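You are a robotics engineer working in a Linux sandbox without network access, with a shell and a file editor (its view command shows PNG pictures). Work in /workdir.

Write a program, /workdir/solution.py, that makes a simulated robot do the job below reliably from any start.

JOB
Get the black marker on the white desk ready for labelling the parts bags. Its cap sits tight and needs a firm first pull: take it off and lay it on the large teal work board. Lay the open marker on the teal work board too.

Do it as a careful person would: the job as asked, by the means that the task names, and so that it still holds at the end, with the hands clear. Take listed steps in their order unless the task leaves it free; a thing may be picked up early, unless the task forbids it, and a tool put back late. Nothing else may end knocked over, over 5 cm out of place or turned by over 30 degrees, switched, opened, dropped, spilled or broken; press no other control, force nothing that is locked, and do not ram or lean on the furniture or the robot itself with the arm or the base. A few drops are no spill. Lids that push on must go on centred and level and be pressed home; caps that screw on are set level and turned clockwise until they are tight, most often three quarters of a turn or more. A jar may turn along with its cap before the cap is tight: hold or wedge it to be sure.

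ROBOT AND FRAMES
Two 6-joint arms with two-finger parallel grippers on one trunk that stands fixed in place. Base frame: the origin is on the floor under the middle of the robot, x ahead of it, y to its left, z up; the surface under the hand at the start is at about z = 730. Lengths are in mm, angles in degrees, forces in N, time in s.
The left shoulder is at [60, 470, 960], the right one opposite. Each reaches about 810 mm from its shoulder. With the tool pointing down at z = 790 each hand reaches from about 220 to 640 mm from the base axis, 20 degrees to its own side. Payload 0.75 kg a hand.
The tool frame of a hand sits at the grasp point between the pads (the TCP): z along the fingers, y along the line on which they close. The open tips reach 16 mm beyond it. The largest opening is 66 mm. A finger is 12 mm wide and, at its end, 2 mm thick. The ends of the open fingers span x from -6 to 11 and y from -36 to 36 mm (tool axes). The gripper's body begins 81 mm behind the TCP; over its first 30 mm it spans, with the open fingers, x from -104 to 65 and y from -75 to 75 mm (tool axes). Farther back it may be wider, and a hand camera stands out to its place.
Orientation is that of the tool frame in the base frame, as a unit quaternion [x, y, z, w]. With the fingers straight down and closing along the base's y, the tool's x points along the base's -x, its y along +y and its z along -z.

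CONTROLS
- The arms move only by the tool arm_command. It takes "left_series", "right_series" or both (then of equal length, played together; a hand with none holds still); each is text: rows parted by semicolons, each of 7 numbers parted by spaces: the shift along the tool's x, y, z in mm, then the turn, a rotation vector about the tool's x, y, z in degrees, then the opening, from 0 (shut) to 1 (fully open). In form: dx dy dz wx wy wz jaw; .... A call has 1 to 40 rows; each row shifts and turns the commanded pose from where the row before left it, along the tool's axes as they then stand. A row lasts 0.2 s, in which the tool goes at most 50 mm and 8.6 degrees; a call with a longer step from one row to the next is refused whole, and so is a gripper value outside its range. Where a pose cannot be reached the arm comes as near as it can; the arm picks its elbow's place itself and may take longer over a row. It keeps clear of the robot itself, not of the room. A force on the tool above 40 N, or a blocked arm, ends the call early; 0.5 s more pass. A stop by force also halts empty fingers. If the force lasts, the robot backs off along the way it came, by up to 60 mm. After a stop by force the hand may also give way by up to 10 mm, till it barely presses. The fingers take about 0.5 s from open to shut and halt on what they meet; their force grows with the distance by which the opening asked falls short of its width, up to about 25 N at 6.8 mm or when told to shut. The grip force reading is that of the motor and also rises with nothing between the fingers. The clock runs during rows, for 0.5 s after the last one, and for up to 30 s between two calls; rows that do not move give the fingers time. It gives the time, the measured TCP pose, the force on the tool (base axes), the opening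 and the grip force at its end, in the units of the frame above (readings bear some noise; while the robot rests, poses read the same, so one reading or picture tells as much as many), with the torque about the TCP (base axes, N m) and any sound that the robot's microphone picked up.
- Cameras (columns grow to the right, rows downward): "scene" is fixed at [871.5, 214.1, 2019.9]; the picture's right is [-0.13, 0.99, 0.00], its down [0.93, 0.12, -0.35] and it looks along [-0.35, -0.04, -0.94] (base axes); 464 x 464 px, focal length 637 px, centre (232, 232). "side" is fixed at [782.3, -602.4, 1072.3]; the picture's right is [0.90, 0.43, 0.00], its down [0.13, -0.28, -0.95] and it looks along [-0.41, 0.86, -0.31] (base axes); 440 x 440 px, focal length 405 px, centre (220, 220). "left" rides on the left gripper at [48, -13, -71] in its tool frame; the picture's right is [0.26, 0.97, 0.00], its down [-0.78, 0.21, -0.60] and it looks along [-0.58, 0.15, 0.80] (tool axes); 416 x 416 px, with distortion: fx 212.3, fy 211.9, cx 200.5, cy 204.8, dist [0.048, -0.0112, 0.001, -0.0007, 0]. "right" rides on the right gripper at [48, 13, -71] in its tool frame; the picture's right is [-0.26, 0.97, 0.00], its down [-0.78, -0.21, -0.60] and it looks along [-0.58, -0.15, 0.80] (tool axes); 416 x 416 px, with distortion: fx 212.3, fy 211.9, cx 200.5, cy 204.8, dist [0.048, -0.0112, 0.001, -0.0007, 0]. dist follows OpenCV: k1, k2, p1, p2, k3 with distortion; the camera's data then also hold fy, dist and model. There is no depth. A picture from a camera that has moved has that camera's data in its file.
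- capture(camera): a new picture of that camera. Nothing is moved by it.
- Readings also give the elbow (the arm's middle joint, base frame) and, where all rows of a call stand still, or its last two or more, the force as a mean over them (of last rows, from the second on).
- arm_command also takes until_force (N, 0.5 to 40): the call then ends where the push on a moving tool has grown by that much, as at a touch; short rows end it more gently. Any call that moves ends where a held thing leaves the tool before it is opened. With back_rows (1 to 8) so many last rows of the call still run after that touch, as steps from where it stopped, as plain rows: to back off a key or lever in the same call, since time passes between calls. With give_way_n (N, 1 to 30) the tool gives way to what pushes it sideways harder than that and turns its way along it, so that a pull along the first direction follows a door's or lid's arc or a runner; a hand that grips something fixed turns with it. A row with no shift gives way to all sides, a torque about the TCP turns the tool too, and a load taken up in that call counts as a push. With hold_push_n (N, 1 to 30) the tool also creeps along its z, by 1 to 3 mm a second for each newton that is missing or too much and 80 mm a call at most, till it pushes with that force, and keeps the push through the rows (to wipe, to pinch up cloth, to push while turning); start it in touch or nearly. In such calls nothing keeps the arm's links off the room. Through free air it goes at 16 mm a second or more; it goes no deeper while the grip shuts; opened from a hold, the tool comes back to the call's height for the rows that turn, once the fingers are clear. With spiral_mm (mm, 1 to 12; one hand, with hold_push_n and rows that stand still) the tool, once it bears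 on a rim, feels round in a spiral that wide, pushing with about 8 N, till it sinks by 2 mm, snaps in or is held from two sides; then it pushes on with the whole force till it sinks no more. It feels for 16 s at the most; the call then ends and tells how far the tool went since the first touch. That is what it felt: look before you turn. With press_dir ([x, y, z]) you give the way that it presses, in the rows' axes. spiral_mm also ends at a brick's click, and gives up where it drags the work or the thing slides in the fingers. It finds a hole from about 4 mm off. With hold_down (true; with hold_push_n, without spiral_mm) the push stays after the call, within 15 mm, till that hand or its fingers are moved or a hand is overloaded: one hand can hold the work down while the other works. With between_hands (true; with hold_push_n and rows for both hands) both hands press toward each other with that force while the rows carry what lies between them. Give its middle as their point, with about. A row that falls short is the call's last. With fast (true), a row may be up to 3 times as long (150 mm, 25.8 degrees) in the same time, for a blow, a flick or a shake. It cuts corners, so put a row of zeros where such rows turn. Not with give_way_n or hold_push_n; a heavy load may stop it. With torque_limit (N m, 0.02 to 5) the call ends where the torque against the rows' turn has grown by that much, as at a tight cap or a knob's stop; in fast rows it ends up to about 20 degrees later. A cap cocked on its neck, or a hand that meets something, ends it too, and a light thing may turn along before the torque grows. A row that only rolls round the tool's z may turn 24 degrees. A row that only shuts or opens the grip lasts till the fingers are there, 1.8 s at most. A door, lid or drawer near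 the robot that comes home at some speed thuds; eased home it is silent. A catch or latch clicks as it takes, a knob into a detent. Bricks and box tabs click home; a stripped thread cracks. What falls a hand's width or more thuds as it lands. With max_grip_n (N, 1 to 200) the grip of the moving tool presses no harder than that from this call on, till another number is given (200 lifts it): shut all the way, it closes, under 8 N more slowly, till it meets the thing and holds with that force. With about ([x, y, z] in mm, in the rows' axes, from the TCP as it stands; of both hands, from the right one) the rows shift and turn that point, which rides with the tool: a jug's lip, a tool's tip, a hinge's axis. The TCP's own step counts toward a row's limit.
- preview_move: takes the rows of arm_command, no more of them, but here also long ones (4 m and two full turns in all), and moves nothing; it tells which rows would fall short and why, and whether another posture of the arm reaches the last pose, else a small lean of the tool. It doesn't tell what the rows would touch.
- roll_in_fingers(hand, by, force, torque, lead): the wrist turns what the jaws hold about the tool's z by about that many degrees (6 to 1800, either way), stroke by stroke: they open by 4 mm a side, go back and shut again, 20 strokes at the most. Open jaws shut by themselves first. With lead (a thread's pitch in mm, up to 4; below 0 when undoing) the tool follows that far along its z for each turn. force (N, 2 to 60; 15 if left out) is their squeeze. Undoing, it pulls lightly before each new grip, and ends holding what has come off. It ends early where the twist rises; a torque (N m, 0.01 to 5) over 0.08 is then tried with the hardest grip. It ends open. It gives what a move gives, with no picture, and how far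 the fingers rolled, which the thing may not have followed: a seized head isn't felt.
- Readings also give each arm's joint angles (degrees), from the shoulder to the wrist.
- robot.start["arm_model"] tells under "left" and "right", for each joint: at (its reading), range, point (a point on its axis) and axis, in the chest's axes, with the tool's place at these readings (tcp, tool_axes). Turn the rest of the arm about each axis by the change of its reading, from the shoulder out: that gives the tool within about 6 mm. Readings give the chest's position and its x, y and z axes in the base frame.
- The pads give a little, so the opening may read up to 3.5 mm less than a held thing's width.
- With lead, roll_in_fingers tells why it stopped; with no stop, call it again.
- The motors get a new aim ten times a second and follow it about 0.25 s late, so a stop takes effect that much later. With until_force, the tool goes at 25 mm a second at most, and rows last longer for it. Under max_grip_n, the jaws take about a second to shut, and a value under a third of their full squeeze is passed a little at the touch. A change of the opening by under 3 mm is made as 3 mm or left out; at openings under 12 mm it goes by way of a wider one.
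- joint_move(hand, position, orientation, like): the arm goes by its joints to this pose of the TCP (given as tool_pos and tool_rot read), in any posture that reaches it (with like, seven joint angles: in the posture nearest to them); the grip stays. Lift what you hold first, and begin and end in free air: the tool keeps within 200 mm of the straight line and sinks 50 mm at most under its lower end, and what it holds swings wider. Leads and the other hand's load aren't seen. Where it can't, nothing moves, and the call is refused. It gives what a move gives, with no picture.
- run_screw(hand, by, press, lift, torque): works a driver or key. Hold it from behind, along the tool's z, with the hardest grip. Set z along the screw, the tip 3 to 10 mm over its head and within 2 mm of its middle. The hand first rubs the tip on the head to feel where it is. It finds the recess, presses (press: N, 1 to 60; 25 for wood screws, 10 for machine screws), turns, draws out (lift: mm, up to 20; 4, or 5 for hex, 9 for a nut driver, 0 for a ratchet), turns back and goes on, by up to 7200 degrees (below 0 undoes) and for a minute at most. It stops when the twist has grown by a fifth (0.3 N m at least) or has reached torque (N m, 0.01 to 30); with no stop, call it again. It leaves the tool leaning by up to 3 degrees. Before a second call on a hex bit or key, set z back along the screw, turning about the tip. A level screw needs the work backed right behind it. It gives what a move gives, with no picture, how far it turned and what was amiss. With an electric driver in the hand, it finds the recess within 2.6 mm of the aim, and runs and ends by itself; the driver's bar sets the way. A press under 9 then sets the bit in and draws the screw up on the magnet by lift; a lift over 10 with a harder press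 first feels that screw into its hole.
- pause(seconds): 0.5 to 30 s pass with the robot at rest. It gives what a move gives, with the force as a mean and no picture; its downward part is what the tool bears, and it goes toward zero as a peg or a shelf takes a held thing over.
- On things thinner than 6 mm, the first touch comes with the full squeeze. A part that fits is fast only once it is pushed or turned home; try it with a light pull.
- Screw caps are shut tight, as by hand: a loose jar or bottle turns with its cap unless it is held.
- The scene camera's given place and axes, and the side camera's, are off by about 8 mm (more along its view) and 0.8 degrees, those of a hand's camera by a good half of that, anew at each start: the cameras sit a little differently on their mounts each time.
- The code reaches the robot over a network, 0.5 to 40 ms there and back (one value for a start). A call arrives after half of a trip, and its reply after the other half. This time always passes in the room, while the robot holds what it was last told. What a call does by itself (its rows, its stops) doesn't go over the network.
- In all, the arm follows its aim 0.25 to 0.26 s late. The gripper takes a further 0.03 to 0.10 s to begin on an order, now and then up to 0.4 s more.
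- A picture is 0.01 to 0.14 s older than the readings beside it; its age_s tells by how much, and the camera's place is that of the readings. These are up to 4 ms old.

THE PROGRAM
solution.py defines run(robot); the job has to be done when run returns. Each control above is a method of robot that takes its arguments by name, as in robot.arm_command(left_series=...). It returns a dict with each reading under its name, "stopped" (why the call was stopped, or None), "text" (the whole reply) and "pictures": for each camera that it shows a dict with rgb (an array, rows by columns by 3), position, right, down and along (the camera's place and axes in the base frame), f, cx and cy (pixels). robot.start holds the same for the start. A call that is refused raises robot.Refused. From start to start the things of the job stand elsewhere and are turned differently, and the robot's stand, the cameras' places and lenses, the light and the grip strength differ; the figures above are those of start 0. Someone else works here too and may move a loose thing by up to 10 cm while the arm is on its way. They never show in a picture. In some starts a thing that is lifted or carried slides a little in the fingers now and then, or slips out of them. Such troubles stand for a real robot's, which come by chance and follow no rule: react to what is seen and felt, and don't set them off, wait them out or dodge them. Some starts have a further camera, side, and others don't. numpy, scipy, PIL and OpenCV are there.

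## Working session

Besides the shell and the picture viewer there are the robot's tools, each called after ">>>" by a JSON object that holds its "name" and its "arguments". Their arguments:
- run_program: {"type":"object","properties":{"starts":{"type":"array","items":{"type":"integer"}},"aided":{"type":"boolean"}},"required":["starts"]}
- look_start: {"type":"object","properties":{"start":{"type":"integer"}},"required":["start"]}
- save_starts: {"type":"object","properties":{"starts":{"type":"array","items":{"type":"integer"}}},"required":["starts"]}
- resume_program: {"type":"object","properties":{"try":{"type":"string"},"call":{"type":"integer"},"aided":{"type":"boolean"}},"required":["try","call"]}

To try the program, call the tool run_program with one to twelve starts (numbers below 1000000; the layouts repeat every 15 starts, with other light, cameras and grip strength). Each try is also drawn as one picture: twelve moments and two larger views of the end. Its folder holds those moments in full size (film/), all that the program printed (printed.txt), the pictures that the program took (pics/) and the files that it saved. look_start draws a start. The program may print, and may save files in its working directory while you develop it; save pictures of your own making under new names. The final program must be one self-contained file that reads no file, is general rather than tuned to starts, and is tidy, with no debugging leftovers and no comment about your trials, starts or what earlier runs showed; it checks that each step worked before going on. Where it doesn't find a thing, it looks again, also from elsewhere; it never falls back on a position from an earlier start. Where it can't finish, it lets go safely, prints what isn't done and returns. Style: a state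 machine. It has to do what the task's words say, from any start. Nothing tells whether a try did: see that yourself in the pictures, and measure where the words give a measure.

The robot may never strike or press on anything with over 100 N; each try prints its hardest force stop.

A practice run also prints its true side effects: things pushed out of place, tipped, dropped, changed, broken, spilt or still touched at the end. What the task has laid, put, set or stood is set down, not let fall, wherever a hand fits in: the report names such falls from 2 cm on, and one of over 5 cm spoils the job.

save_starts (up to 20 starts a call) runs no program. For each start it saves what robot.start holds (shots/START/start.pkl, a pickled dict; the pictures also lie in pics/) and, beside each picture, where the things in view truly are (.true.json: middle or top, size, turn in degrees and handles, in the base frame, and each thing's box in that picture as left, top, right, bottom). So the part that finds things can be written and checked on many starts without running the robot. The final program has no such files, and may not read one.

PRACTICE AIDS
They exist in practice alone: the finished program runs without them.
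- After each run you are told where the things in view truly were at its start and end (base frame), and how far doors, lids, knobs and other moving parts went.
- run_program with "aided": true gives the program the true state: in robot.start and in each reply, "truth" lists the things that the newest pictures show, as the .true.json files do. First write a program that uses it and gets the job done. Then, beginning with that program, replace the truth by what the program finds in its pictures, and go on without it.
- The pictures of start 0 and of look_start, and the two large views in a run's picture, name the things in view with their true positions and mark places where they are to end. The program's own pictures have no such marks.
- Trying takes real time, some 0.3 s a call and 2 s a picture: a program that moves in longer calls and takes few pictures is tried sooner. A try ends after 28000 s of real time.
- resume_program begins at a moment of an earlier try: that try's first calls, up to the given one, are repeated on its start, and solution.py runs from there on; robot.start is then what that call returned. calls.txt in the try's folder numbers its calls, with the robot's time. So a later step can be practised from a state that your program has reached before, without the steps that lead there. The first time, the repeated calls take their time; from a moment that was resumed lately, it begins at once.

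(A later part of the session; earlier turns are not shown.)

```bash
        axes = tool_axes(path_headings[:, batch].ravel(), hold.lean)
        joints, fine = model.solve(np.dstack([path[:, batch], level]).reshape(-1, 3), axes)
        smooth = abs(np.diff(joints.reshape(*level.shape, -1), axis=0)).max((0, 2)) < 60
        good = batch[fine.reshape(level.shape)[1:].all(0) & smooth]
        if len(good):
            return Spot(toes[good[0]], float(path_headings[-1, good[0]]), float(merit[good[0]]))
    return None


def board_spot(ground, hold):
    return best_spot(ground, ground.board, hold, hold.rod.heading + np.arange(-100, 101, 5.0))


def desk_spot(ground, hold):
    """A spot on the desk between the arms, the thing lying across the robot's front."""
    x, y = np.moveaxis(ground.grid.xy, -1, 0)
    between_arms = (x > 290) & (x < 470) & (abs(y) < 130)
    return best_spot(ground, between_arms & ground.desk, hold, np.array([-90.0, 90.0]))


def carrying_hold(rig, ground, thing):
    """The best one-handed hold for moving a thing, and the function that finds its next spot."""
    insets = (CAP_GRIP, CAP_GRIP) if thing.shape is CAP else (TAIL_GRIP, FRONT_GRIP)
    holds = [Hold(arm, thing.shape, thing.level, rod, inset, lean) for arm in rig.arms.values()
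             for lean in (LEAN, 20.0) for rod, inset in zip((thing.rod, thing.rod.flipped()), insets)]
    holds = [hold for hold in holds if hold.reachable()]
    for find_spot in (desk_spot,) if thing.shape is CAPPED_MARKER else (board_spot, desk_spot):
        rated = [(spot.merit + 0.2 * hold.lean, hold) for hold in holds if (spot := find_spot(ground, hold))]
        if rated:
            return max(rated, key=lambda pair: pair[0])[1], find_spot
    raise Setback(f"no hand can move the {thing.shape.name} from where it lies")
E
cat > src/e_job.py <<'E'


# ---------------------------------------------------------------------------------- the job

WORK_CENTRE = np.array([480.0, 30.0])
SEARCH_RADIUS = {"marker": 330.0, "cap": 180.0}
SEARCH_STEPS = np.array([(0, 0), (-90, 0), (90, 0), (0, -140), (0, 140), (-130, -110), (-130, 110)])
MAX_SURVEYS = 12


class State(Enum):
    SURVEY = auto()         # find the things and decide what is still to do
    INSPECT = auto()        # look at the next thing with a hand camera and choose how to take it
    GRIP_BARREL = auto()
    GRIP_CAP = auto()
    PULL = auto()
    LAY_CAP = auto()
    LAY_MARKER = auto()
    MOVE_THING = auto()     # one hand brings a thing to the board, or to where both hands reach it
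    RECOVER = auto()        # set down what is held and draw back
    DONE = auto()
    FAILED = auto()


class Job:
    """The state machine. Each state is a method of its name that returns the next state."""

    def __init__(self, robot):
        self.rig = Rig(robot)
        self.faults = (Setback, robot.Refused)
        self.ground = None
        self.thing = None           # what is to be handled next
        self.holds = ()             # how
        self.find_spot = None       # and where it goes
        self.marker_shapes = (CAPPED_MARKER,)       # what the marker may look like by now
        self.last_place = {"marker": WORK_CENTRE}
        self.laid = set()
        self.surveys = 0

    def run(self):
        state = State.SURVEY
        while state not in (State.DONE, State.FAILED):
            print(state.name)
            try:
                state = getattr(self, state.name.lower())()
            except self.faults as setback:
                print("Setback:", setback)
                state = State.RECOVER
        if state is State.DONE:
            print("Done: the cap and the open marker lie on the work board.")
        else:
            steps = {"taking the cap off": self.marker_shapes == (OPEN_MARKER,),
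                     "laying the cap on the board": "cap" in self.laid,
                     "laying the open marker on the board": "marker" in self.laid,
                     "the last check": False}
            print("Not done:", "; ".join(step for step, done in steps.items() if not done))

    # ---- states

    def survey(self):
        self.surveys += 1
        for arm in self.rig.arms.values():
            arm.park()
            arm.views.clear()
        view = self.rig.capture("scene")
        for arm in self.rig.arms.values():
            for part in arm.outline():
                view.hide(part)
        self.ground = Ground(view)
        self.thing = marker = self.locate(view, self.marker_shapes)
        if marker.shape is OPEN_MARKER:
            cap = self.locate(view, (CAP,))
            self.marker_shapes = (OPEN_MARKER,)
            self.laid = {thing.shape.name for thing in (cap, marker) if thing.on_board}
            if cap.on_board and marker.on_board:
                return State.DONE
            self.thing = marker if cap.on_board else cap
        self.ground.desk |= (self.thing.rod.distance(MAP.xy) < 22) & (room_in(~self.ground.teal) > 6)
        return State.INSPECT if self.surveys < MAX_SURVEYS else State.FAILED

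    def inspect(self):
        for _ in range(4):
            state = self.choose_holds()
            hold, expected = self.holds[0], self.thing.rod
            arm = hold.arm
            self.rig.other(arm).park()
            arm.travel([*hold.toe, DESK_Z + LOOK_HEIGHT], hold.rod.heading, hold.lean)
            seen = find_thing(arm.look(), (self.thing.shape,), expected.centre, 130.0, arm.height_error)
            if not seen:
                raise Setback(f"the {self.thing.shape.name} is not where it was")
            if seen.shape is CAP:
                seen.rod = seen.rod.facing(expected.heading)
            self.thing = seen
            self.ground.align(arm)
            if np.linalg.norm(seen.rod.centre - expected.centre) < 55 and abs(wrap(seen.rod.heading - expected.heading)) < 12:
                for hold in self.holds:
                    hold.rod, hold.level = seen.rod.facing(hold.rod.heading), seen.level
                return state
        raise Setback(f"the {self.thing.shape.name} keeps moving")

    def grip_barrel(self):
        self.take(self.holds[0])
        return State.GRIP_CAP

    def grip_cap(self):
        barrel, cap = self.holds
        cap.rod = replace(barrel, shape=CAPPED_MARKER).rod_at(barrel.arm.toe[:2], barrel.arm.heading).flipped()
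        cap.arm.travel([*cap.toe, DESK_Z + LOOK_HEIGHT], cap.rod.heading, cap.lean)
        self.aim(cap, cap.level + cap.arm.height_error, 30.0)
        self.take(cap)
        return State.PULL

    def pull(self):
        barrel, cap = (hold.arm for hold in self.holds)
        self.marker_shapes = (CAPPED_MARKER, OPEN_MARKER)
        rest = {arm: arm.toe[2] for arm in (barrel, cap)}
        span = np.linalg.norm(cap.toe - barrel.toe)
        for height in (2.0, 10.0):
            self.rig.rise({arm: z + height for arm, z in rest.items()})
        way = np.append(unit(barrel.heading), 0.0)
        for _ in range(24):
            self.rig.move({barrel: (-4 * way, STILL), cap: (4 * way, STILL)}, pace=4.5)
            if np.linalg.norm(cap.toe - barrel.toe) > span + 2 * PULL_STROKE:
                self.marker_shapes = (OPEN_MARKER,)
                return State.LAY_CAP
        raise Setback("the cap does not come off")

    def lay_cap(self):
        barrel, cap = self.holds
        self.ground = ground = Ground(self.rig.capture("scene"))
        ground.align(barrel.arm)
        barrel.follow_hand()
        kept = board_spot(ground, barrel)
        if kept:
            ground.board &= barrel.rod_at(kept.toe, kept.heading).distance(ground.grid.xy) > 14
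        self.lay(cap, board_spot)
        cap.arm.park()
        return State.LAY_MARKER

    def lay_marker(self):
        self.ground = Ground(self.rig.capture("scene"))
        self.lay(self.holds[0], board_spot)
        return State.SURVEY

    def move_thing(self):
        self.take(self.holds[0])
        self.lay(self.holds[0], self.find_spot)
        return State.SURVEY

    def recover(self):
        for arm in self.rig.arms.values():
            try:
                if arm.holds:
                    self.last_place[arm.holds] = arm.toe[:2]
                    arm.touch_down(arm.toe[:2], BOARD_Z)
                if arm.jaw == 0:
                    arm.release()
                arm.back_off()
            except self.faults as setback:
                print("Setback:", setback)
        return State.SURVEY if self.surveys < MAX_SURVEYS else State.FAILED

    # ---- steps

    def locate(self, view, shapes):
        """Find a thing in the scene picture or, failing that, from above with the hand cameras."""
        name = shapes[0].name
        centre, radius = self.last_place[name], SEARCH_RADIUS[name]
        thing = find_thing(view, shapes, centre, radius)
        for arm in self.rig.arms.values():
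            heading = PARK[arm.side][1]
            for place in centre + SEARCH_STEPS:
                toe = [*place, DESK_Z + SEARCH_HEIGHT]
                if not thing and arm.can_reach([toe], heading, LEAN):
                    arm.travel(toe, heading, LEAN)
                    thing = find_thing(arm.look(), shapes, place, 150.0, arm.height_error)
            arm.park()
        if not thing:
            raise Setback(f"the {name} is not to be seen")
        self.last_place[name] = thing.rod.centre
        return thing

    def choose_holds(self):
        """Decide how to take the next thing; returns the state that does it."""
        self.holds = self.thing.shape is CAPPED_MARKER and uncapping_holds(self.rig, self.ground, self.thing)
        if self.holds:
            return State.GRIP_BARREL
        hold, self.find_spot = carrying_hold(self.rig, self.ground, self.thing)
        self.holds = (hold,)
        return State.MOVE_THING

    def aim(self, hold, level, tolerance):
        """Look again at the end of the rod that the hand is about to take."""
        expected = hold.rod
        rods = [rod.facing(expected.heading) for rod in find_rods(hold.arm.look(), level + AXIS_HEIGHT, hold.toe, tolerance + 12)]
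        rods = [rod for rod in rods if rod.free[0] and rod.length > 0.4 * hold.shape.length
                and abs(wrap(rod.heading - expected.heading)) < 25]
        misses = [np.linalg.norm(rod.ends[0] - expected.ends[0]) for rod in rods]
        if not rods or min(misses) > tolerance:
            raise Setback(f"the {hold.shape.name} is not where it was")
        hold.rod = rods[np.argmin(misses)]

    def take(self, hold):
        """Steer the fingers round a rod by sight, feel down to the surface, and grip."""
        arm = hold.arm
        level = hold.level + arm.height_error
        arm.sink(hold.toe, level + AIM_HEIGHT + 14, hold.rod.heading)
        self.aim(hold, level, 22.0)
        arm.jaw = NARROW_OPENING / MAX_OPENING
        for _ in range(3):
            arm.sink(hold.toe, level + AIM_HEIGHT, hold.rod.heading)
            arm.touch_down(hold.toe, hold.level)
            self.aim(hold, arm.toe[2], 18.0)
            along, across = np.array([unit(hold.rod.heading), unit(hold.rod.heading + 90)]) @ (hold.toe - arm.toe[:2])
            if abs(along) < 5 and abs(across) < 3.5:
                arm.height_error = float(np.clip(arm.toe[2] - hold.level, -12, 12))
                hold.inset -= along
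                self.last_place[hold.shape.name] = hold.toe
                arm.grip(hold.shape.name)
                return
            self.rig.rise({arm: arm.toe[2] + AIM_HEIGHT})
        raise Setback(f"the {arm.side} hand does not settle round the {hold.shape.name}")

    def lay(self, hold, find_spot):
        """Carry the held thing to a free spot, set it down there, and see how it lies."""
        arm, name = hold.arm, hold.shape.name
        to_board = find_spot is board_spot
        self.ground.align(arm)
        for _ in range(3):
            hold.follow_hand()
            spot = find_spot(self.ground, hold)
            if not spot:
                raise Setback(f"no room within reach for the {name}")
            try:
                arm.carry(spot.toe, spot.heading)
            finally:
                self.last_place[name] = arm.toe[:2]
            arm.look()
            if self.ground.align(arm) < 9:
                break
        arm.touch_down(spot.toe, BOARD_Z if to_board else DESK_Z)
        hold.follow_hand()
        arm.release()
        arm.back_off()
        thing = find_thing(arm.look(), (hold.shape,), hold.rod.centre, 70.0, arm.height_error)
        if not thing or thing.on_board != to_board:
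            raise Setback(f"the {name} is not seen where it was laid")
        self.last_place[name] = thing.rod.centre
        if to_board:
            self.laid.add(name)


def run(robot):
    Job(robot).run()
E
python3 - <<'E'
s=open('/workdir/src/b_vision.py').read()
s=s.replace('''    def read(self, image, xy):''','''    def moved(self, shift):
        return Grid(self.centre + shift, self.along[-1], self.across[-1], self.step, heading_of(self.axes[0]))

    def read(self, image, xy):''')
open('/workdir/src/b_vision.py','w').write(s)
s=open('/workdir/dev/hooks.py').read()
s=s.replace("f'{r.name} {_show(r.rod)} share={r.board_share:.2f}'","f'{r.shape} {_show(r.rod)} share={r.board_share:.2f} misfit={misfit(r):.2f}'")
s=s.replace("_wrap(Ground, 'offset', lambda a, r: (a[1].side, r))","_wrap(Ground, 'align', lambda a, r: (a[1].side, a[0].grid.centre - MAP.centre))")
s=s.replace("h={heading_of(R[:, 0]):.1f} F=","h={heading_of(R[:, 0]):.1f} ln={np.degrees(np.arcsin(R[2, 0])):.1f} rl={np.degrees(np.arcsin(R[2, 1])):.1f} F=")
open('/workdir/dev/hooks.py','w').write(s)
s=open('/workdir/dev/gm.py').read()
s=s.replace("(g.bags,","(g.bag_distance<0,")
open('/workdir/dev/gm.py','w').write(s)
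E
./build.sh dev; python3 dev/gm.py 0 1 2 3 4 5 6 7 8 9 10 11 12 13 14 15
cat > dev/plan_t.py <<'E'
import pickle,json,time,sys
exec(''.join(open(f'/workdir/src/{n}.py').read() for n in ('a_head','b_vision','c_motion','d_plan','e_job')))
np.set_printoptions(precision=0,suppress=True,linewidth=200)
class R: pass
for s in map(int,sys.argv[1:]):
    r=R();r.start=pickle.load(open(f'shots/{s}/start.pkl','rb'));rig=Rig(r)
    import glob
    T=json.load(open(sorted(glob.glob(f'shots/{s}/pics/*scene*.true.json'))[0]))['things'];mc=np.array(T[0]['centre'][:2])+[0,4.5]
    v=View(r.start['pictures']['scene']);g=Ground(v);t=time.time()
    m=find_thing(v,(CAPPED_MARKER,OPEN_MARKER),WORK_CENTRE,330.)
    h0=uncapping_holds(rig,g,m)
    off=mc-m.rod.centre;g.grid=MAP.moved(off);m.rod.ends=m.rod.ends+off
    b,c=uncapping_holds(rig,g,m)
    for h in(b,c): h.rod=h.rod_at(h.toe-32*unit(h.rod.heading),h.rod.heading)
    k=board_spot(g,b);g.board&=b.rod_at(k.toe,k.heading).distance(g.grid.xy)>14
    sp=board_spot(g,c)
    print(s,m.shape.length,f'{misfit(m):.2f}',bool(h0),'off',off,'marker',k.toe-mc,k.heading//1,k.merit//1,'cap',sp.toe-mc,sp.heading//1,sp.merit//1,'risk',g.bracket_risk(sp.toe,sp.heading),f'{time.time()-t:.1f}s')
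E
python3 dev/plan_t.py $(seq 0 19)
```

```text
0 137.0 0.10 True off [ 5. 14.] marker [134.  11.] 54.0 25.0 cap [92. 65.] -56.0 27.0 risk 1.0 1.2s
1 137.0 0.13 True off [ 16. -15.] marker [127.   1.] 54.0 26.0 cap [109.  73.] -56.0 22.0 risk 0.0 1.5s
2 137.0 0.05 True off [-17.  -7.] marker [94.  2.] 54.0 26.0 cap [82. 74.] -56.0 20.0 risk 0.0 1.6s
3 137.0 0.11 True off [-8. -9.] marker [113. -10.] 64.0 27.0 cap [95. 74.] -46.0 20.0 risk 0.0 1.7s
4 137.0 0.04 True off [ 4. 23.] marker [119.  -9.] 64.0 26.0 cap [101.  69.] -56.0 17.0 risk 0.0 1.6s
5 137.0 0.15 True off [22. 19.] marker [121. -10.] 64.0 26.0 cap [109.  74.] -56.0 16.0 risk 0.0 1.5s
6 137.0 0.01 True off [30. -4.] marker [123. -12.] 59.0 26.0 cap [111.  72.] -56.0 21.0 risk 0.0 1.3s
7 137.0 0.19 True off [5. 5.] marker [120.  -9.] 59.0 26.0 cap [108.  75.] -46.0 19.0 risk 0.0 1.2s
8 137.0 0.06 True off [  4. -35.] marker [115. -10.] 60.0 26.0 cap [103.  74.] -55.0 18.0 risk 0.0 1.9s
9 137.0 0.09 True off [13. -4.] marker [118. -12.] 62.0 26.0 cap [106.  72.] -58.0 17.0 risk 0.0 1.6s
10 137.0 0.16 True off [-22.  -0.] marker [119. -11.] 58.0 26.0 cap [107.  73.] -57.0 19.0 risk 0.0 1.4s
11 137.0 0.15 True off [-1. 15.] marker [116. -12.] 69.0 27.0 cap [98. 66.] -61.0 13.0 risk 0.0 1.7s
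12 137.0 0.11 True off [-9. -3.] marker [114. -12.] 68.0 27.0 cap [102.  78.] -57.0 14.0 risk 0.0 1.9s
13 137.0 0.11 True off [15.  1.] marker [126.  -8.] 64.0 26.0 cap [108.  76.] -56.0 19.0 risk 0.0 1.2s
14 137.0 0.12 True off [  1. -12.] marker [118.  -9.] 59.0 26.0 cap [106.  69.] -56.0 18.0 risk 0.0 1.3s
15 137.0 0.06 True off [ -6. -14.] marker [147.   8.] 59.0 25.0 cap [93. 62.] -56.0 27.0 risk 0.0 1.3s
16 137.0 0.13 True off [-3. -0.] marker [120.   3.] 54.0 26.0 cap [108.  75.] -56.0 19.0 risk 0.0 1.7s
17 137.0 0.13 True off [24.  4.] marker [129.   8.] 54.0 25.0 cap [87. 68.] -56.0 27.0 risk 1.0 1.7s
18 137.0 0.06 True off [-10. -23.] marker [117. -11.] 58.0 26.0 cap [99. 67.] -47.0 23.0 risk 0.0 1.7s
19 137.0 0.11 True off [19.  2.] marker [122.  -6.] 59.0 26.0 cap [104.  66.] -61.0 19.0 risk 0.0 1.2s
```

View /tmp/a.png

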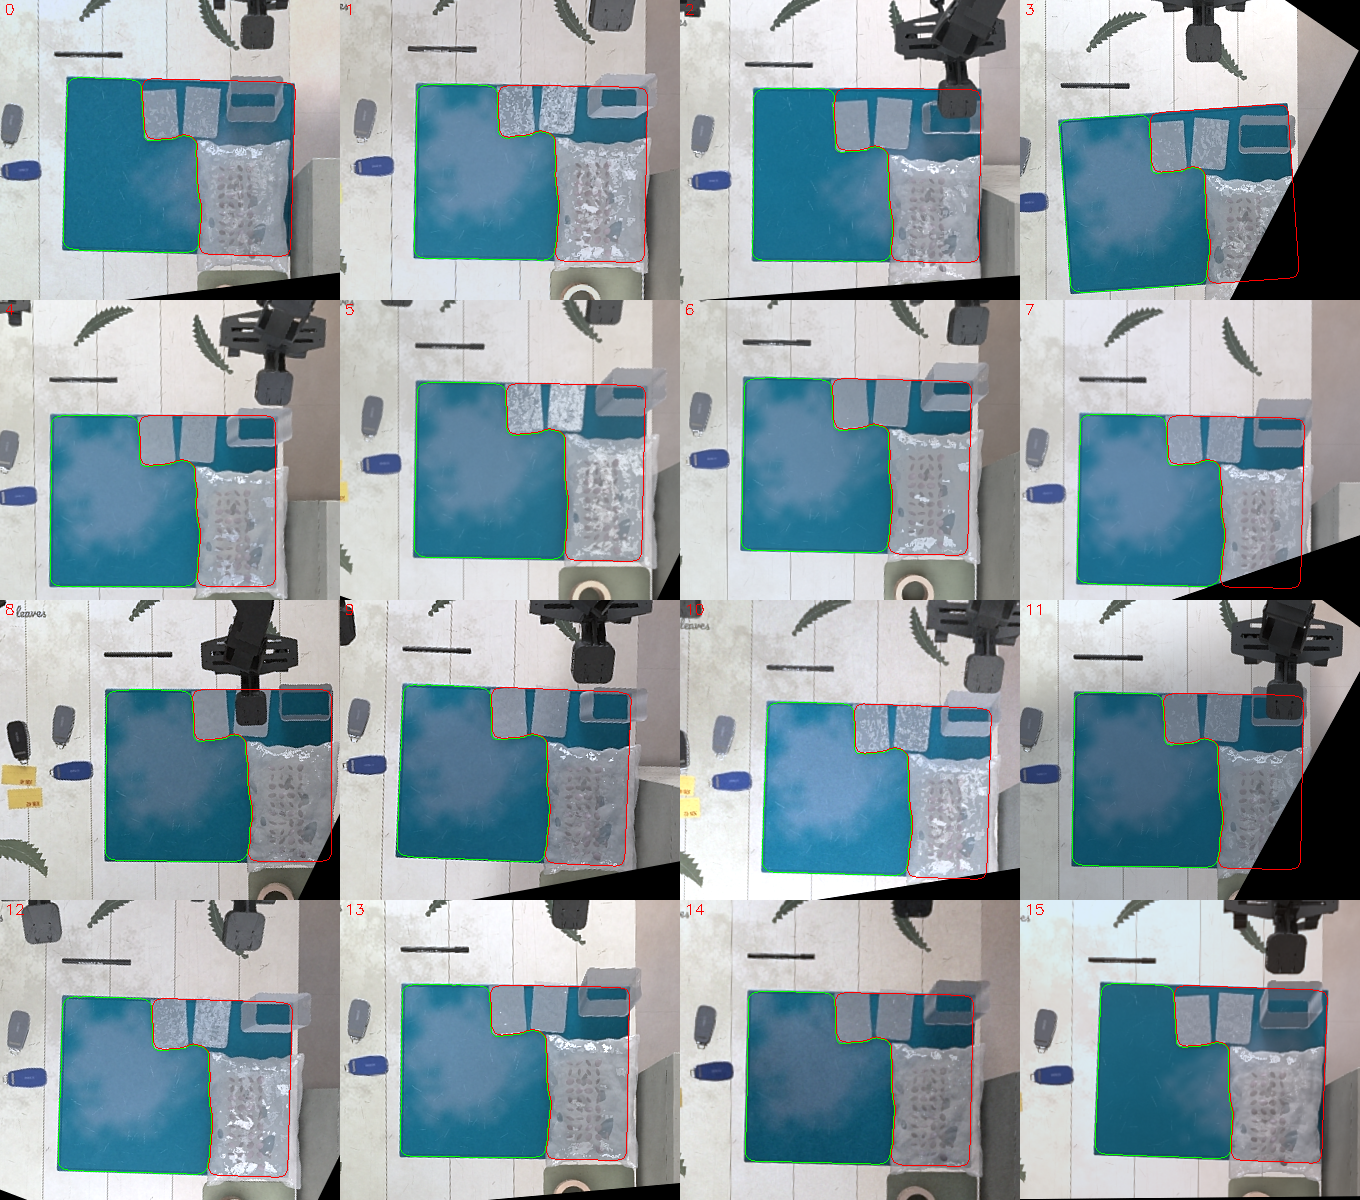

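>>> {"name": "run_program", "arguments": {"starts": [0,1,2,3,4,5]}}

```text
start 0: the program ran to its end; ended at 130 s after 153 calls; force stops 0; side effects: none; picture: runs/005_start0/film.png
truly, at the start (base frame, mm): black marker middle [391.0, 14.0, 735.0], turned 0.0 degrees; work board middle [617.0, 199.0, 736.0], turned -92.0 degrees; open plastic bag middle [499.0, 345.0, 789.0]; small plastic bag middle [508.0, 245.0, 744.0]; small plastic bag middle [513.0, 162.0, 744.0]; marker cap middle [391.0, 72.0, 736.0], turned 0.0 degrees; remote back cover middle [530.0, -135.0, 742.0], turned 170.0 degrees; car remote middle [537.0, -136.0, 735.0], turned 170.0 degrees; remote back cover middle [560.0, -225.0, 742.0], turned -170.0 degrees; car remote middle [567.0, -224.0, 735.0], turned -170.0 degrees; bag of spare parts middle [700.0, 325.0, 772.0]; remote back cover middle [625.0, -115.0, 742.0], turned 94.0 degrees; new remote shell middle [625.0, -122.0, 735.0], turned 94.0 degrees; coin cell middle [492.0, -365.0, 736.0], turned -90.0 degrees; plastic job tag middle [632.0, -230.0, 731.0], turned -94.0 degrees; cell tray middle [490.0, -395.0, 733.0], turned 90.0 degrees
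truly, at the end (base frame, mm): black marker middle [546.0, 55.0, 747.0], turned -38.0 degrees; work board middle [625.0, 196.0, 736.0], turned -91.0 degrees; open plastic bag middle [503.0, 342.0, 789.0]; small plastic bag middle [514.0, 242.0, 744.0]; coin cell middle [492.0, -365.0, 736.0], turned -90.0 degrees; cell tray middle [490.0, -395.0, 733.0], turned 90.0 degrees; small plastic bag middle [520.0, 160.0, 744.0]; remote back cover middle [560.0, -225.0, 742.0], turned -170.0 degrees; remote back cover middle [530.0, -135.0, 742.0], turned 170.0 degrees; car remote middle [567.0, -224.0, 735.0], turned -170.0 degrees; car remote middle [537.0, -136.0, 735.0], turned 170.0 degrees; marker cap middle [487.0, 69.0, 748.0], turned 30.0 degrees; signal tester button middle [636.0, -325.0, 755.0], slid to -0.0 (shut 0.0, open 2.0); signal tester middle [630.0, -325.0, 741.0], turned -90.0 degrees; plastic job tag middle [632.0, -230.0, 731.0], turned -94.0 degrees; remote back cover middle [625.0, -115.0, 742.0], turned 94.0 degrees
truly, parts that move: signal tester button slides from 0 (shut) to 2 (open) mm: -0 at the start, -0 to -0 on the way, -0 at the end
SURVEY
INSPECT
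GRIP_BARREL
GRIP_CAP
PULL
LAY_CAP
LAY_MARKER
SURVEY
Done: the cap and the open marker lie on the work board.

start 1: the program ran to its end; ended at 96 s after 108 calls; force stops 0; side effects: none; picture: runs/005_start1/film.png
truly, at the start (base frame, mm): black marker middle [391.0, 14.0, 735.0], turned 0.0 degrees; work board middle [637.0, 194.0, 736.0], turned 89.0 degrees; marker cap middle [391.0, 72.0, 736.0], turned 0.0 degrees; open plastic bag middle [500.0, 355.0, 789.0]; small plastic bag middle [508.0, 248.0, 744.0]; remote back cover middle [530.0, -135.0, 742.0], turned 170.0 degrees; car remote middle [537.0, -136.0, 735.0], turned 170.0 degrees; small plastic bag middle [513.0, 165.0, 744.0]; remote back cover middle [560.0, -225.0, 742.0], turned -170.0 degrees; car remote middle [567.0, -224.0, 735.0], turned -170.0 degrees; remote back cover middle [625.0, -115.0, 742.0], turned 94.0 degrees; new remote shell middle [625.0, -122.0, 735.0], turned 94.0 degrees; bag of spare parts middle [700.0, 328.0, 772.0]; coin cell middle [492.0, -365.0, 736.0], turned -90.0 degrees; plastic job tag middle [632.0, -230.0, 731.0], turned -94.0 degrees; coin cell middle [489.0, -395.0, 736.0], turned -90.0 degrees
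truly, at the end (base frame, mm): black marker middle [508.0, 55.0, 747.0], turned 146.0 degrees; work board middle [641.0, 196.0, 736.0], turned 89.0 degrees; open plastic bag middle [502.0, 357.0, 789.0]; small plastic bag middle [511.0, 250.0, 744.0]; coin cell middle [492.0, -365.0, 736.0], turned -90.0 degrees; coin cell middle [489.0, -395.0, 736.0], turned -90.0 degrees; cell tray middle [490.0, -395.0, 733.0], turned 90.0 degrees; small plastic bag middle [518.0, 168.0, 744.0]; coin cell middle [492.0, -425.0, 736.0], turned -90.0 degrees; remote back cover middle [560.0, -225.0, 742.0], turned -170.0 degrees; marker cap middle [495.0, 96.0, 748.0], turned 33.0 degrees; remote back cover middle [530.0, -135.0, 742.0], turned 170.0 degrees; car remote middle [567.0, -224.0, 735.0], turned -170.0 degrees; car remote middle [537.0, -136.0, 735.0], turned 170.0 degrees; signal tester button middle [636.0, -325.0, 755.0], slid to -0.0 (shut 0.0, open 2.0); signal tester middle [630.0, -325.0, 741.0], turned -90.0 degrees
truly, parts that move: signal tester button slides from 0 (shut) to 2 (open) mm: -0 at the start, -0 to -0 on the way, -0 at the end
SURVEY
INSPECT
GRIP_BARREL
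GRIP_CAP
PULL
LAY_CAP
LAY_MARKER
Setback: the marker left the right hand
RECOVER
SURVEY
Done: the cap and the open marker lie on the work board.

start 2: the program ran to its end; ended at 105 s after 122 calls; force stops 0; side effects: none; picture: runs/005_start2/film.png
truly, at the start (base frame, mm): black marker middle [391.0, 14.0, 735.0], turned 0.0 degrees; work board middle [613.0, 196.0, 736.0], turned -90.0 degrees; open plastic bag middle [500.0, 356.0, 789.0]; small plastic bag middle [508.0, 248.0, 744.0]; small plastic bag middle [513.0, 165.0, 744.0]; remote back cover middle [530.0, -135.0, 742.0], turned 170.0 degrees; marker cap middle [391.0, 73.0, 736.0], turned 0.0 degrees; car remote middle [537.0, -136.0, 735.0], turned 170.0 degrees; remote back cover middle [560.0, -225.0, 742.0], turned -170.0 degrees; car remote middle [567.0, -224.0, 735.0], turned -170.0 degrees; bag of spare parts middle [701.0, 328.0, 771.0]; remote back cover middle [625.0, -115.0, 742.0], turned 94.0 degrees; new remote shell middle [626.0, -122.0, 735.0], turned 94.0 degrees; plastic job tag middle [632.0, -230.0, 731.0], turned -94.0 degrees; signal tester button middle [636.0, -325.0, 755.0], slid to -0.0 (shut 0.0, open 2.0); signal tester middle [630.0, -325.0, 741.0], turned -90.0 degrees
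truly, at the end (base frame, mm): black marker middle [533.0, 51.0, 747.0], turned -40.0 degrees; work board middle [620.0, 198.0, 736.0], turned -90.0 degrees; open plastic bag middle [504.0, 356.0, 789.0]; small plastic bag middle [514.0, 249.0, 744.0]; cell tray middle [490.0, -395.0, 733.0], turned 90.0 degrees; small plastic bag middle [521.0, 167.0, 744.0]; remote back cover middle [560.0, -225.0, 742.0], turned -170.0 degrees; remote back cover middle [530.0, -135.0, 742.0], turned 170.0 degrees; car remote middle [567.0, -224.0, 735.0], turned -170.0 degrees; marker cap middle [487.0, 81.0, 748.0], turned 29.0 degrees; car remote middle [537.0, -136.0, 735.0], turned 170.0 degrees; signal tester middle [630.0, -325.0, 741.0], turned -90.0 degrees; plastic job tag middle [632.0, -230.0, 731.0], turned -94.0 degrees; remote back cover middle [625.0, -115.0, 742.0], turned 94.0 degrees; new remote shell middle [626.0, -122.0, 735.0], turned 94.0 degrees; plastic job tag middle [679.0, -218.0, 731.0], turned -87.0 degrees
truly, parts that move: signal tester button slides from 0 (shut) to 2 (open) mm: -0 at the start, -0 to -0 on the way, -0 at the end
SURVEY
INSPECT
GRIP_BARREL
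GRIP_CAP
PULL
LAY_CAP
LAY_MARKER
SURVEY
Done: the cap and the open marker lie on the work board.

start 3: the program ran to its end; ended at 126 s after 147 calls; force stops 0; side effects: none; picture: runs/005_start3/film.png
truly, at the start (base frame, mm): black marker middle [441.0, -36.0, 735.0], turned 0.0 degrees; work board middle [668.0, 136.0, 736.0], turned 94.0 degrees; open plastic bag middle [550.0, 305.0, 789.0]; small plastic bag middle [558.0, 198.0, 744.0]; marker cap middle [441.0, 22.0, 736.0], turned 0.0 degrees; small plastic bag middle [563.0, 115.0, 744.0]; remote back cover middle [580.0, -185.0, 742.0], turned 170.0 degrees; car remote middle [587.0, -186.0, 735.0], turned 170.0 degrees; remote back cover middle [610.0, -275.0, 742.0], turned -170.0 degrees; car remote middle [617.0, -274.0, 735.0], turned -170.0 degrees; remote back cover middle [675.0, -165.0, 742.0], turned 94.0 degrees; new remote shell middle [675.0, -172.0, 735.0], turned 94.0 degrees; bag of spare parts middle [752.0, 278.0, 771.0]; coin cell middle [542.0, -415.0, 736.0], turned -90.0 degrees
truly, at the end (base frame, mm): black marker middle [562.0, -9.0, 747.0], turned -20.0 degrees; work board middle [670.0, 137.0, 736.0], turned 94.0 degrees; open plastic bag middle [552.0, 306.0, 789.0]; small plastic bag middle [560.0, 199.0, 744.0]; remote back cover middle [580.0, -185.0, 742.0], turned 170.0 degrees; coin cell middle [542.0, -415.0, 736.0], turned -90.0 degrees; car remote middle [587.0, -186.0, 735.0], turned 170.0 degrees; remote back cover middle [610.0, -275.0, 742.0], turned -170.0 degrees; coin cell middle [539.0, -445.0, 736.0], turned -90.0 degrees; cell tray middle [540.0, -445.0, 733.0], turned 90.0 degrees; car remote middle [617.0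, -274.0, 735.0], turned -170.0 degrees; small plastic bag middle [566.0, 116.0, 744.0]; coin cell middle [542.0, -475.0, 736.0], turned -90.0 degrees; marker cap middle [535.0, 41.0, 748.0], turned 26.0 degrees; plastic job tag middle [682.0, -280.0, 731.0], turned -94.0 degrees; remote back cover middle [675.0, -165.0, 742.0], turned 94.0 degrees
truly, parts that move: signal tester button slides from 0 (shut) to 2 (open) mm: -0 at the start, -0 to -0 on the way, -0 at the end
SURVEY
INSPECT
GRIP_BARREL
GRIP_CAP
PULL
LAY_CAP
LAY_MARKER
SURVEY
Done: the cap and the open marker lie on the work board.

start 4: the program ran to its end; ended at 113 s after 126 calls; force stops 0; side effects: none; picture: runs/005_start4/film.png
truly, at the start (base frame, mm): black marker middle [441.0, 14.0, 735.0], turned 0.0 degrees; work board middle [688.0, 178.0, 736.0], turned 89.0 degrees; open plastic bag middle [550.0, 355.0, 789.0]; small plastic bag middle [558.0, 248.0, 744.0]; small plastic bag middle [563.0, 165.0, 744.0]; remote back cover middle [580.0, -135.0, 742.0], turned 170.0 degrees; car remote middle [587.0, -136.0, 735.0], turned 170.0 degrees; marker cap middle [441.0, 72.0, 736.0], turned 0.0 degrees; remote back cover middle [610.0, -225.0, 742.0], turned -170.0 degrees; car remote middle [617.0, -224.0, 735.0], turned -170.0 degrees; bag of spare parts middle [750.0, 328.0, 772.0]; remote back cover middle [675.0, -115.0, 742.0], turned 94.0 degrees; new remote shell middle [675.0, -122.0, 735.0], turned 94.0 degrees; coin cell middle [542.0, -365.0, 736.0], turned -90.0 degrees; plastic job tag middle [682.0, -230.0, 731.0], turned -94.0 degrees; coin cell middle [539.0, -395.0, 736.0], turned -90.0 degrees
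truly, at the end (base frame, mm): black marker middle [572.0, 57.0, 747.0], turned -30.0 degrees; work board middle [682.0, 178.0, 736.0], turned 88.0 degrees; open plastic bag middle [547.0, 357.0, 789.0]; small plastic bag middle [553.0, 250.0, 744.0]; coin cell middle [542.0, -365.0, 736.0], turned -90.0 degrees; coin cell middle [539.0, -395.0, 736.0], turned -90.0 degrees; cell tray middle [540.0, -395.0, 733.0], turned 90.0 degrees; small plastic bag middle [557.0, 167.0, 744.0]; coin cell middle [542.0, -425.0, 736.0], turned -90.0 degrees; remote back cover middle [610.0, -225.0, 742.0], turned -170.0 degrees; marker cap middle [538.0, 80.0, 748.0], turned 28.0 degrees; remote back cover middle [580.0, -135.0, 742.0], turned 170.0 degrees; car remote middle [617.0, -224.0, 735.0], turned -170.0 degrees; car remote middle [587.0, -136.0, 735.0], turned 170.0 degrees; signal tester button middle [686.0, -325.0, 755.0], slid to -0.0 (shut 0.0, open 2.0); signal tester middle [680.0, -325.0, 741.0], turned -90.0 degrees
truly, parts that move: signal tester button slides from 0 (shut) to 2 (open) mm: -0 at the start, -0 to -0 on the way, -0 at the end
SURVEY
INSPECT
GRIP_BARREL
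GRIP_CAP
PULL
LAY_CAP
LAY_MARKER
SURVEY
Done: the cap and the open marker lie on the work board.

start 5: the program ran to its end; ended at 126 s after 148 calls; force stops 0; side effects: none; picture: runs/005_start5/film.png
truly, at the start (base frame, mm): black marker middle [391.0, 64.0, 735.0], turned 0.0 degrees; work board middle [638.0, 228.0, 736.0], turned 89.0 degrees; small plastic bag middle [508.0, 298.0, 744.0]; open plastic bag middle [500.0, 405.0, 789.0]; small plastic bag middle [513.0, 215.0, 744.0]; marker cap middle [391.0, 122.0, 736.0], turned 0.0 degrees; remote back cover middle [530.0, -85.0, 742.0], turned 170.0 degrees; car remote middle [537.0, -86.0, 735.0], turned 170.0 degrees; remote back cover middle [560.0, -175.0, 742.0], turned -170.0 degrees; car remote middle [567.0, -174.0, 735.0], turned -170.0 degrees; remote back cover middle [625.0, -65.0, 742.0], turned 94.0 degrees; new remote shell middle [625.0, -72.0, 735.0], turned 94.0 degrees; bag of spare parts middle [700.0, 378.0, 772.0]; coin cell middle [492.0, -315.0, 736.0], turned -90.0 degrees; plastic job tag middle [632.0, -180.0, 731.0], turned -94.0 degrees; coin cell middle [489.0, -345.0, 736.0], turned -90.0 degrees
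truly, at the end (base frame, mm): black marker middle [531.0, 87.0, 747.0], turned -30.0 degrees; work board middle [643.0, 226.0, 736.0], turned 90.0 degrees; coin cell middle [492.0, -315.0, 736.0], turned -90.0 degrees; coin cell middle [489.0, -345.0, 736.0], turned -90.0 degrees; small plastic bag middle [511.0, 296.0, 744.0]; cell tray middle [490.0, -345.0, 733.0], turned 90.0 degrees; open plastic bag middle [502.0, 403.0, 789.0]; coin cell middle [492.0, -375.0, 736.0], turned -90.0 degrees; small plastic bag middle [519.0, 211.0, 744.0]; marker cap middle [494.0, 144.0, 748.0], turned 34.0 degrees; remote back cover middle [560.0, -175.0, 742.0], turned -170.0 degrees; car remote middle [567.0, -174.0, 735.0], turned -170.0 degrees; remote back cover middle [530.0, -85.0, 742.0], turned 170.0 degrees; car remote middle [537.0, -86.0, 735.0], turned 170.0 degrees; cell tester button middle [621.0, -365.0, 755.0], slid to -0.0 (shut 0.0, open 2.0); signal tester button middle [636.0, -275.0, 755.0], slid to -0.0 (shut 0.0, open 2.0)
truly, parts that move: cell tester button slides from 0 (shut) to 2 (open) mm: -0 at the start, -0 to -0 on the way, -0 at the end; signal tester button slides from 0 (shut) to 2 (open) mm: -0 at the start, -0 to -0 on the way, -0 at the end
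SURVEY
INSPECT
GRIP_BARREL
GRIP_CAP
PULL
LAY_CAP
LAY_MARKER
SURVEY
Done: the cap and the open marker lie on the work board.
```

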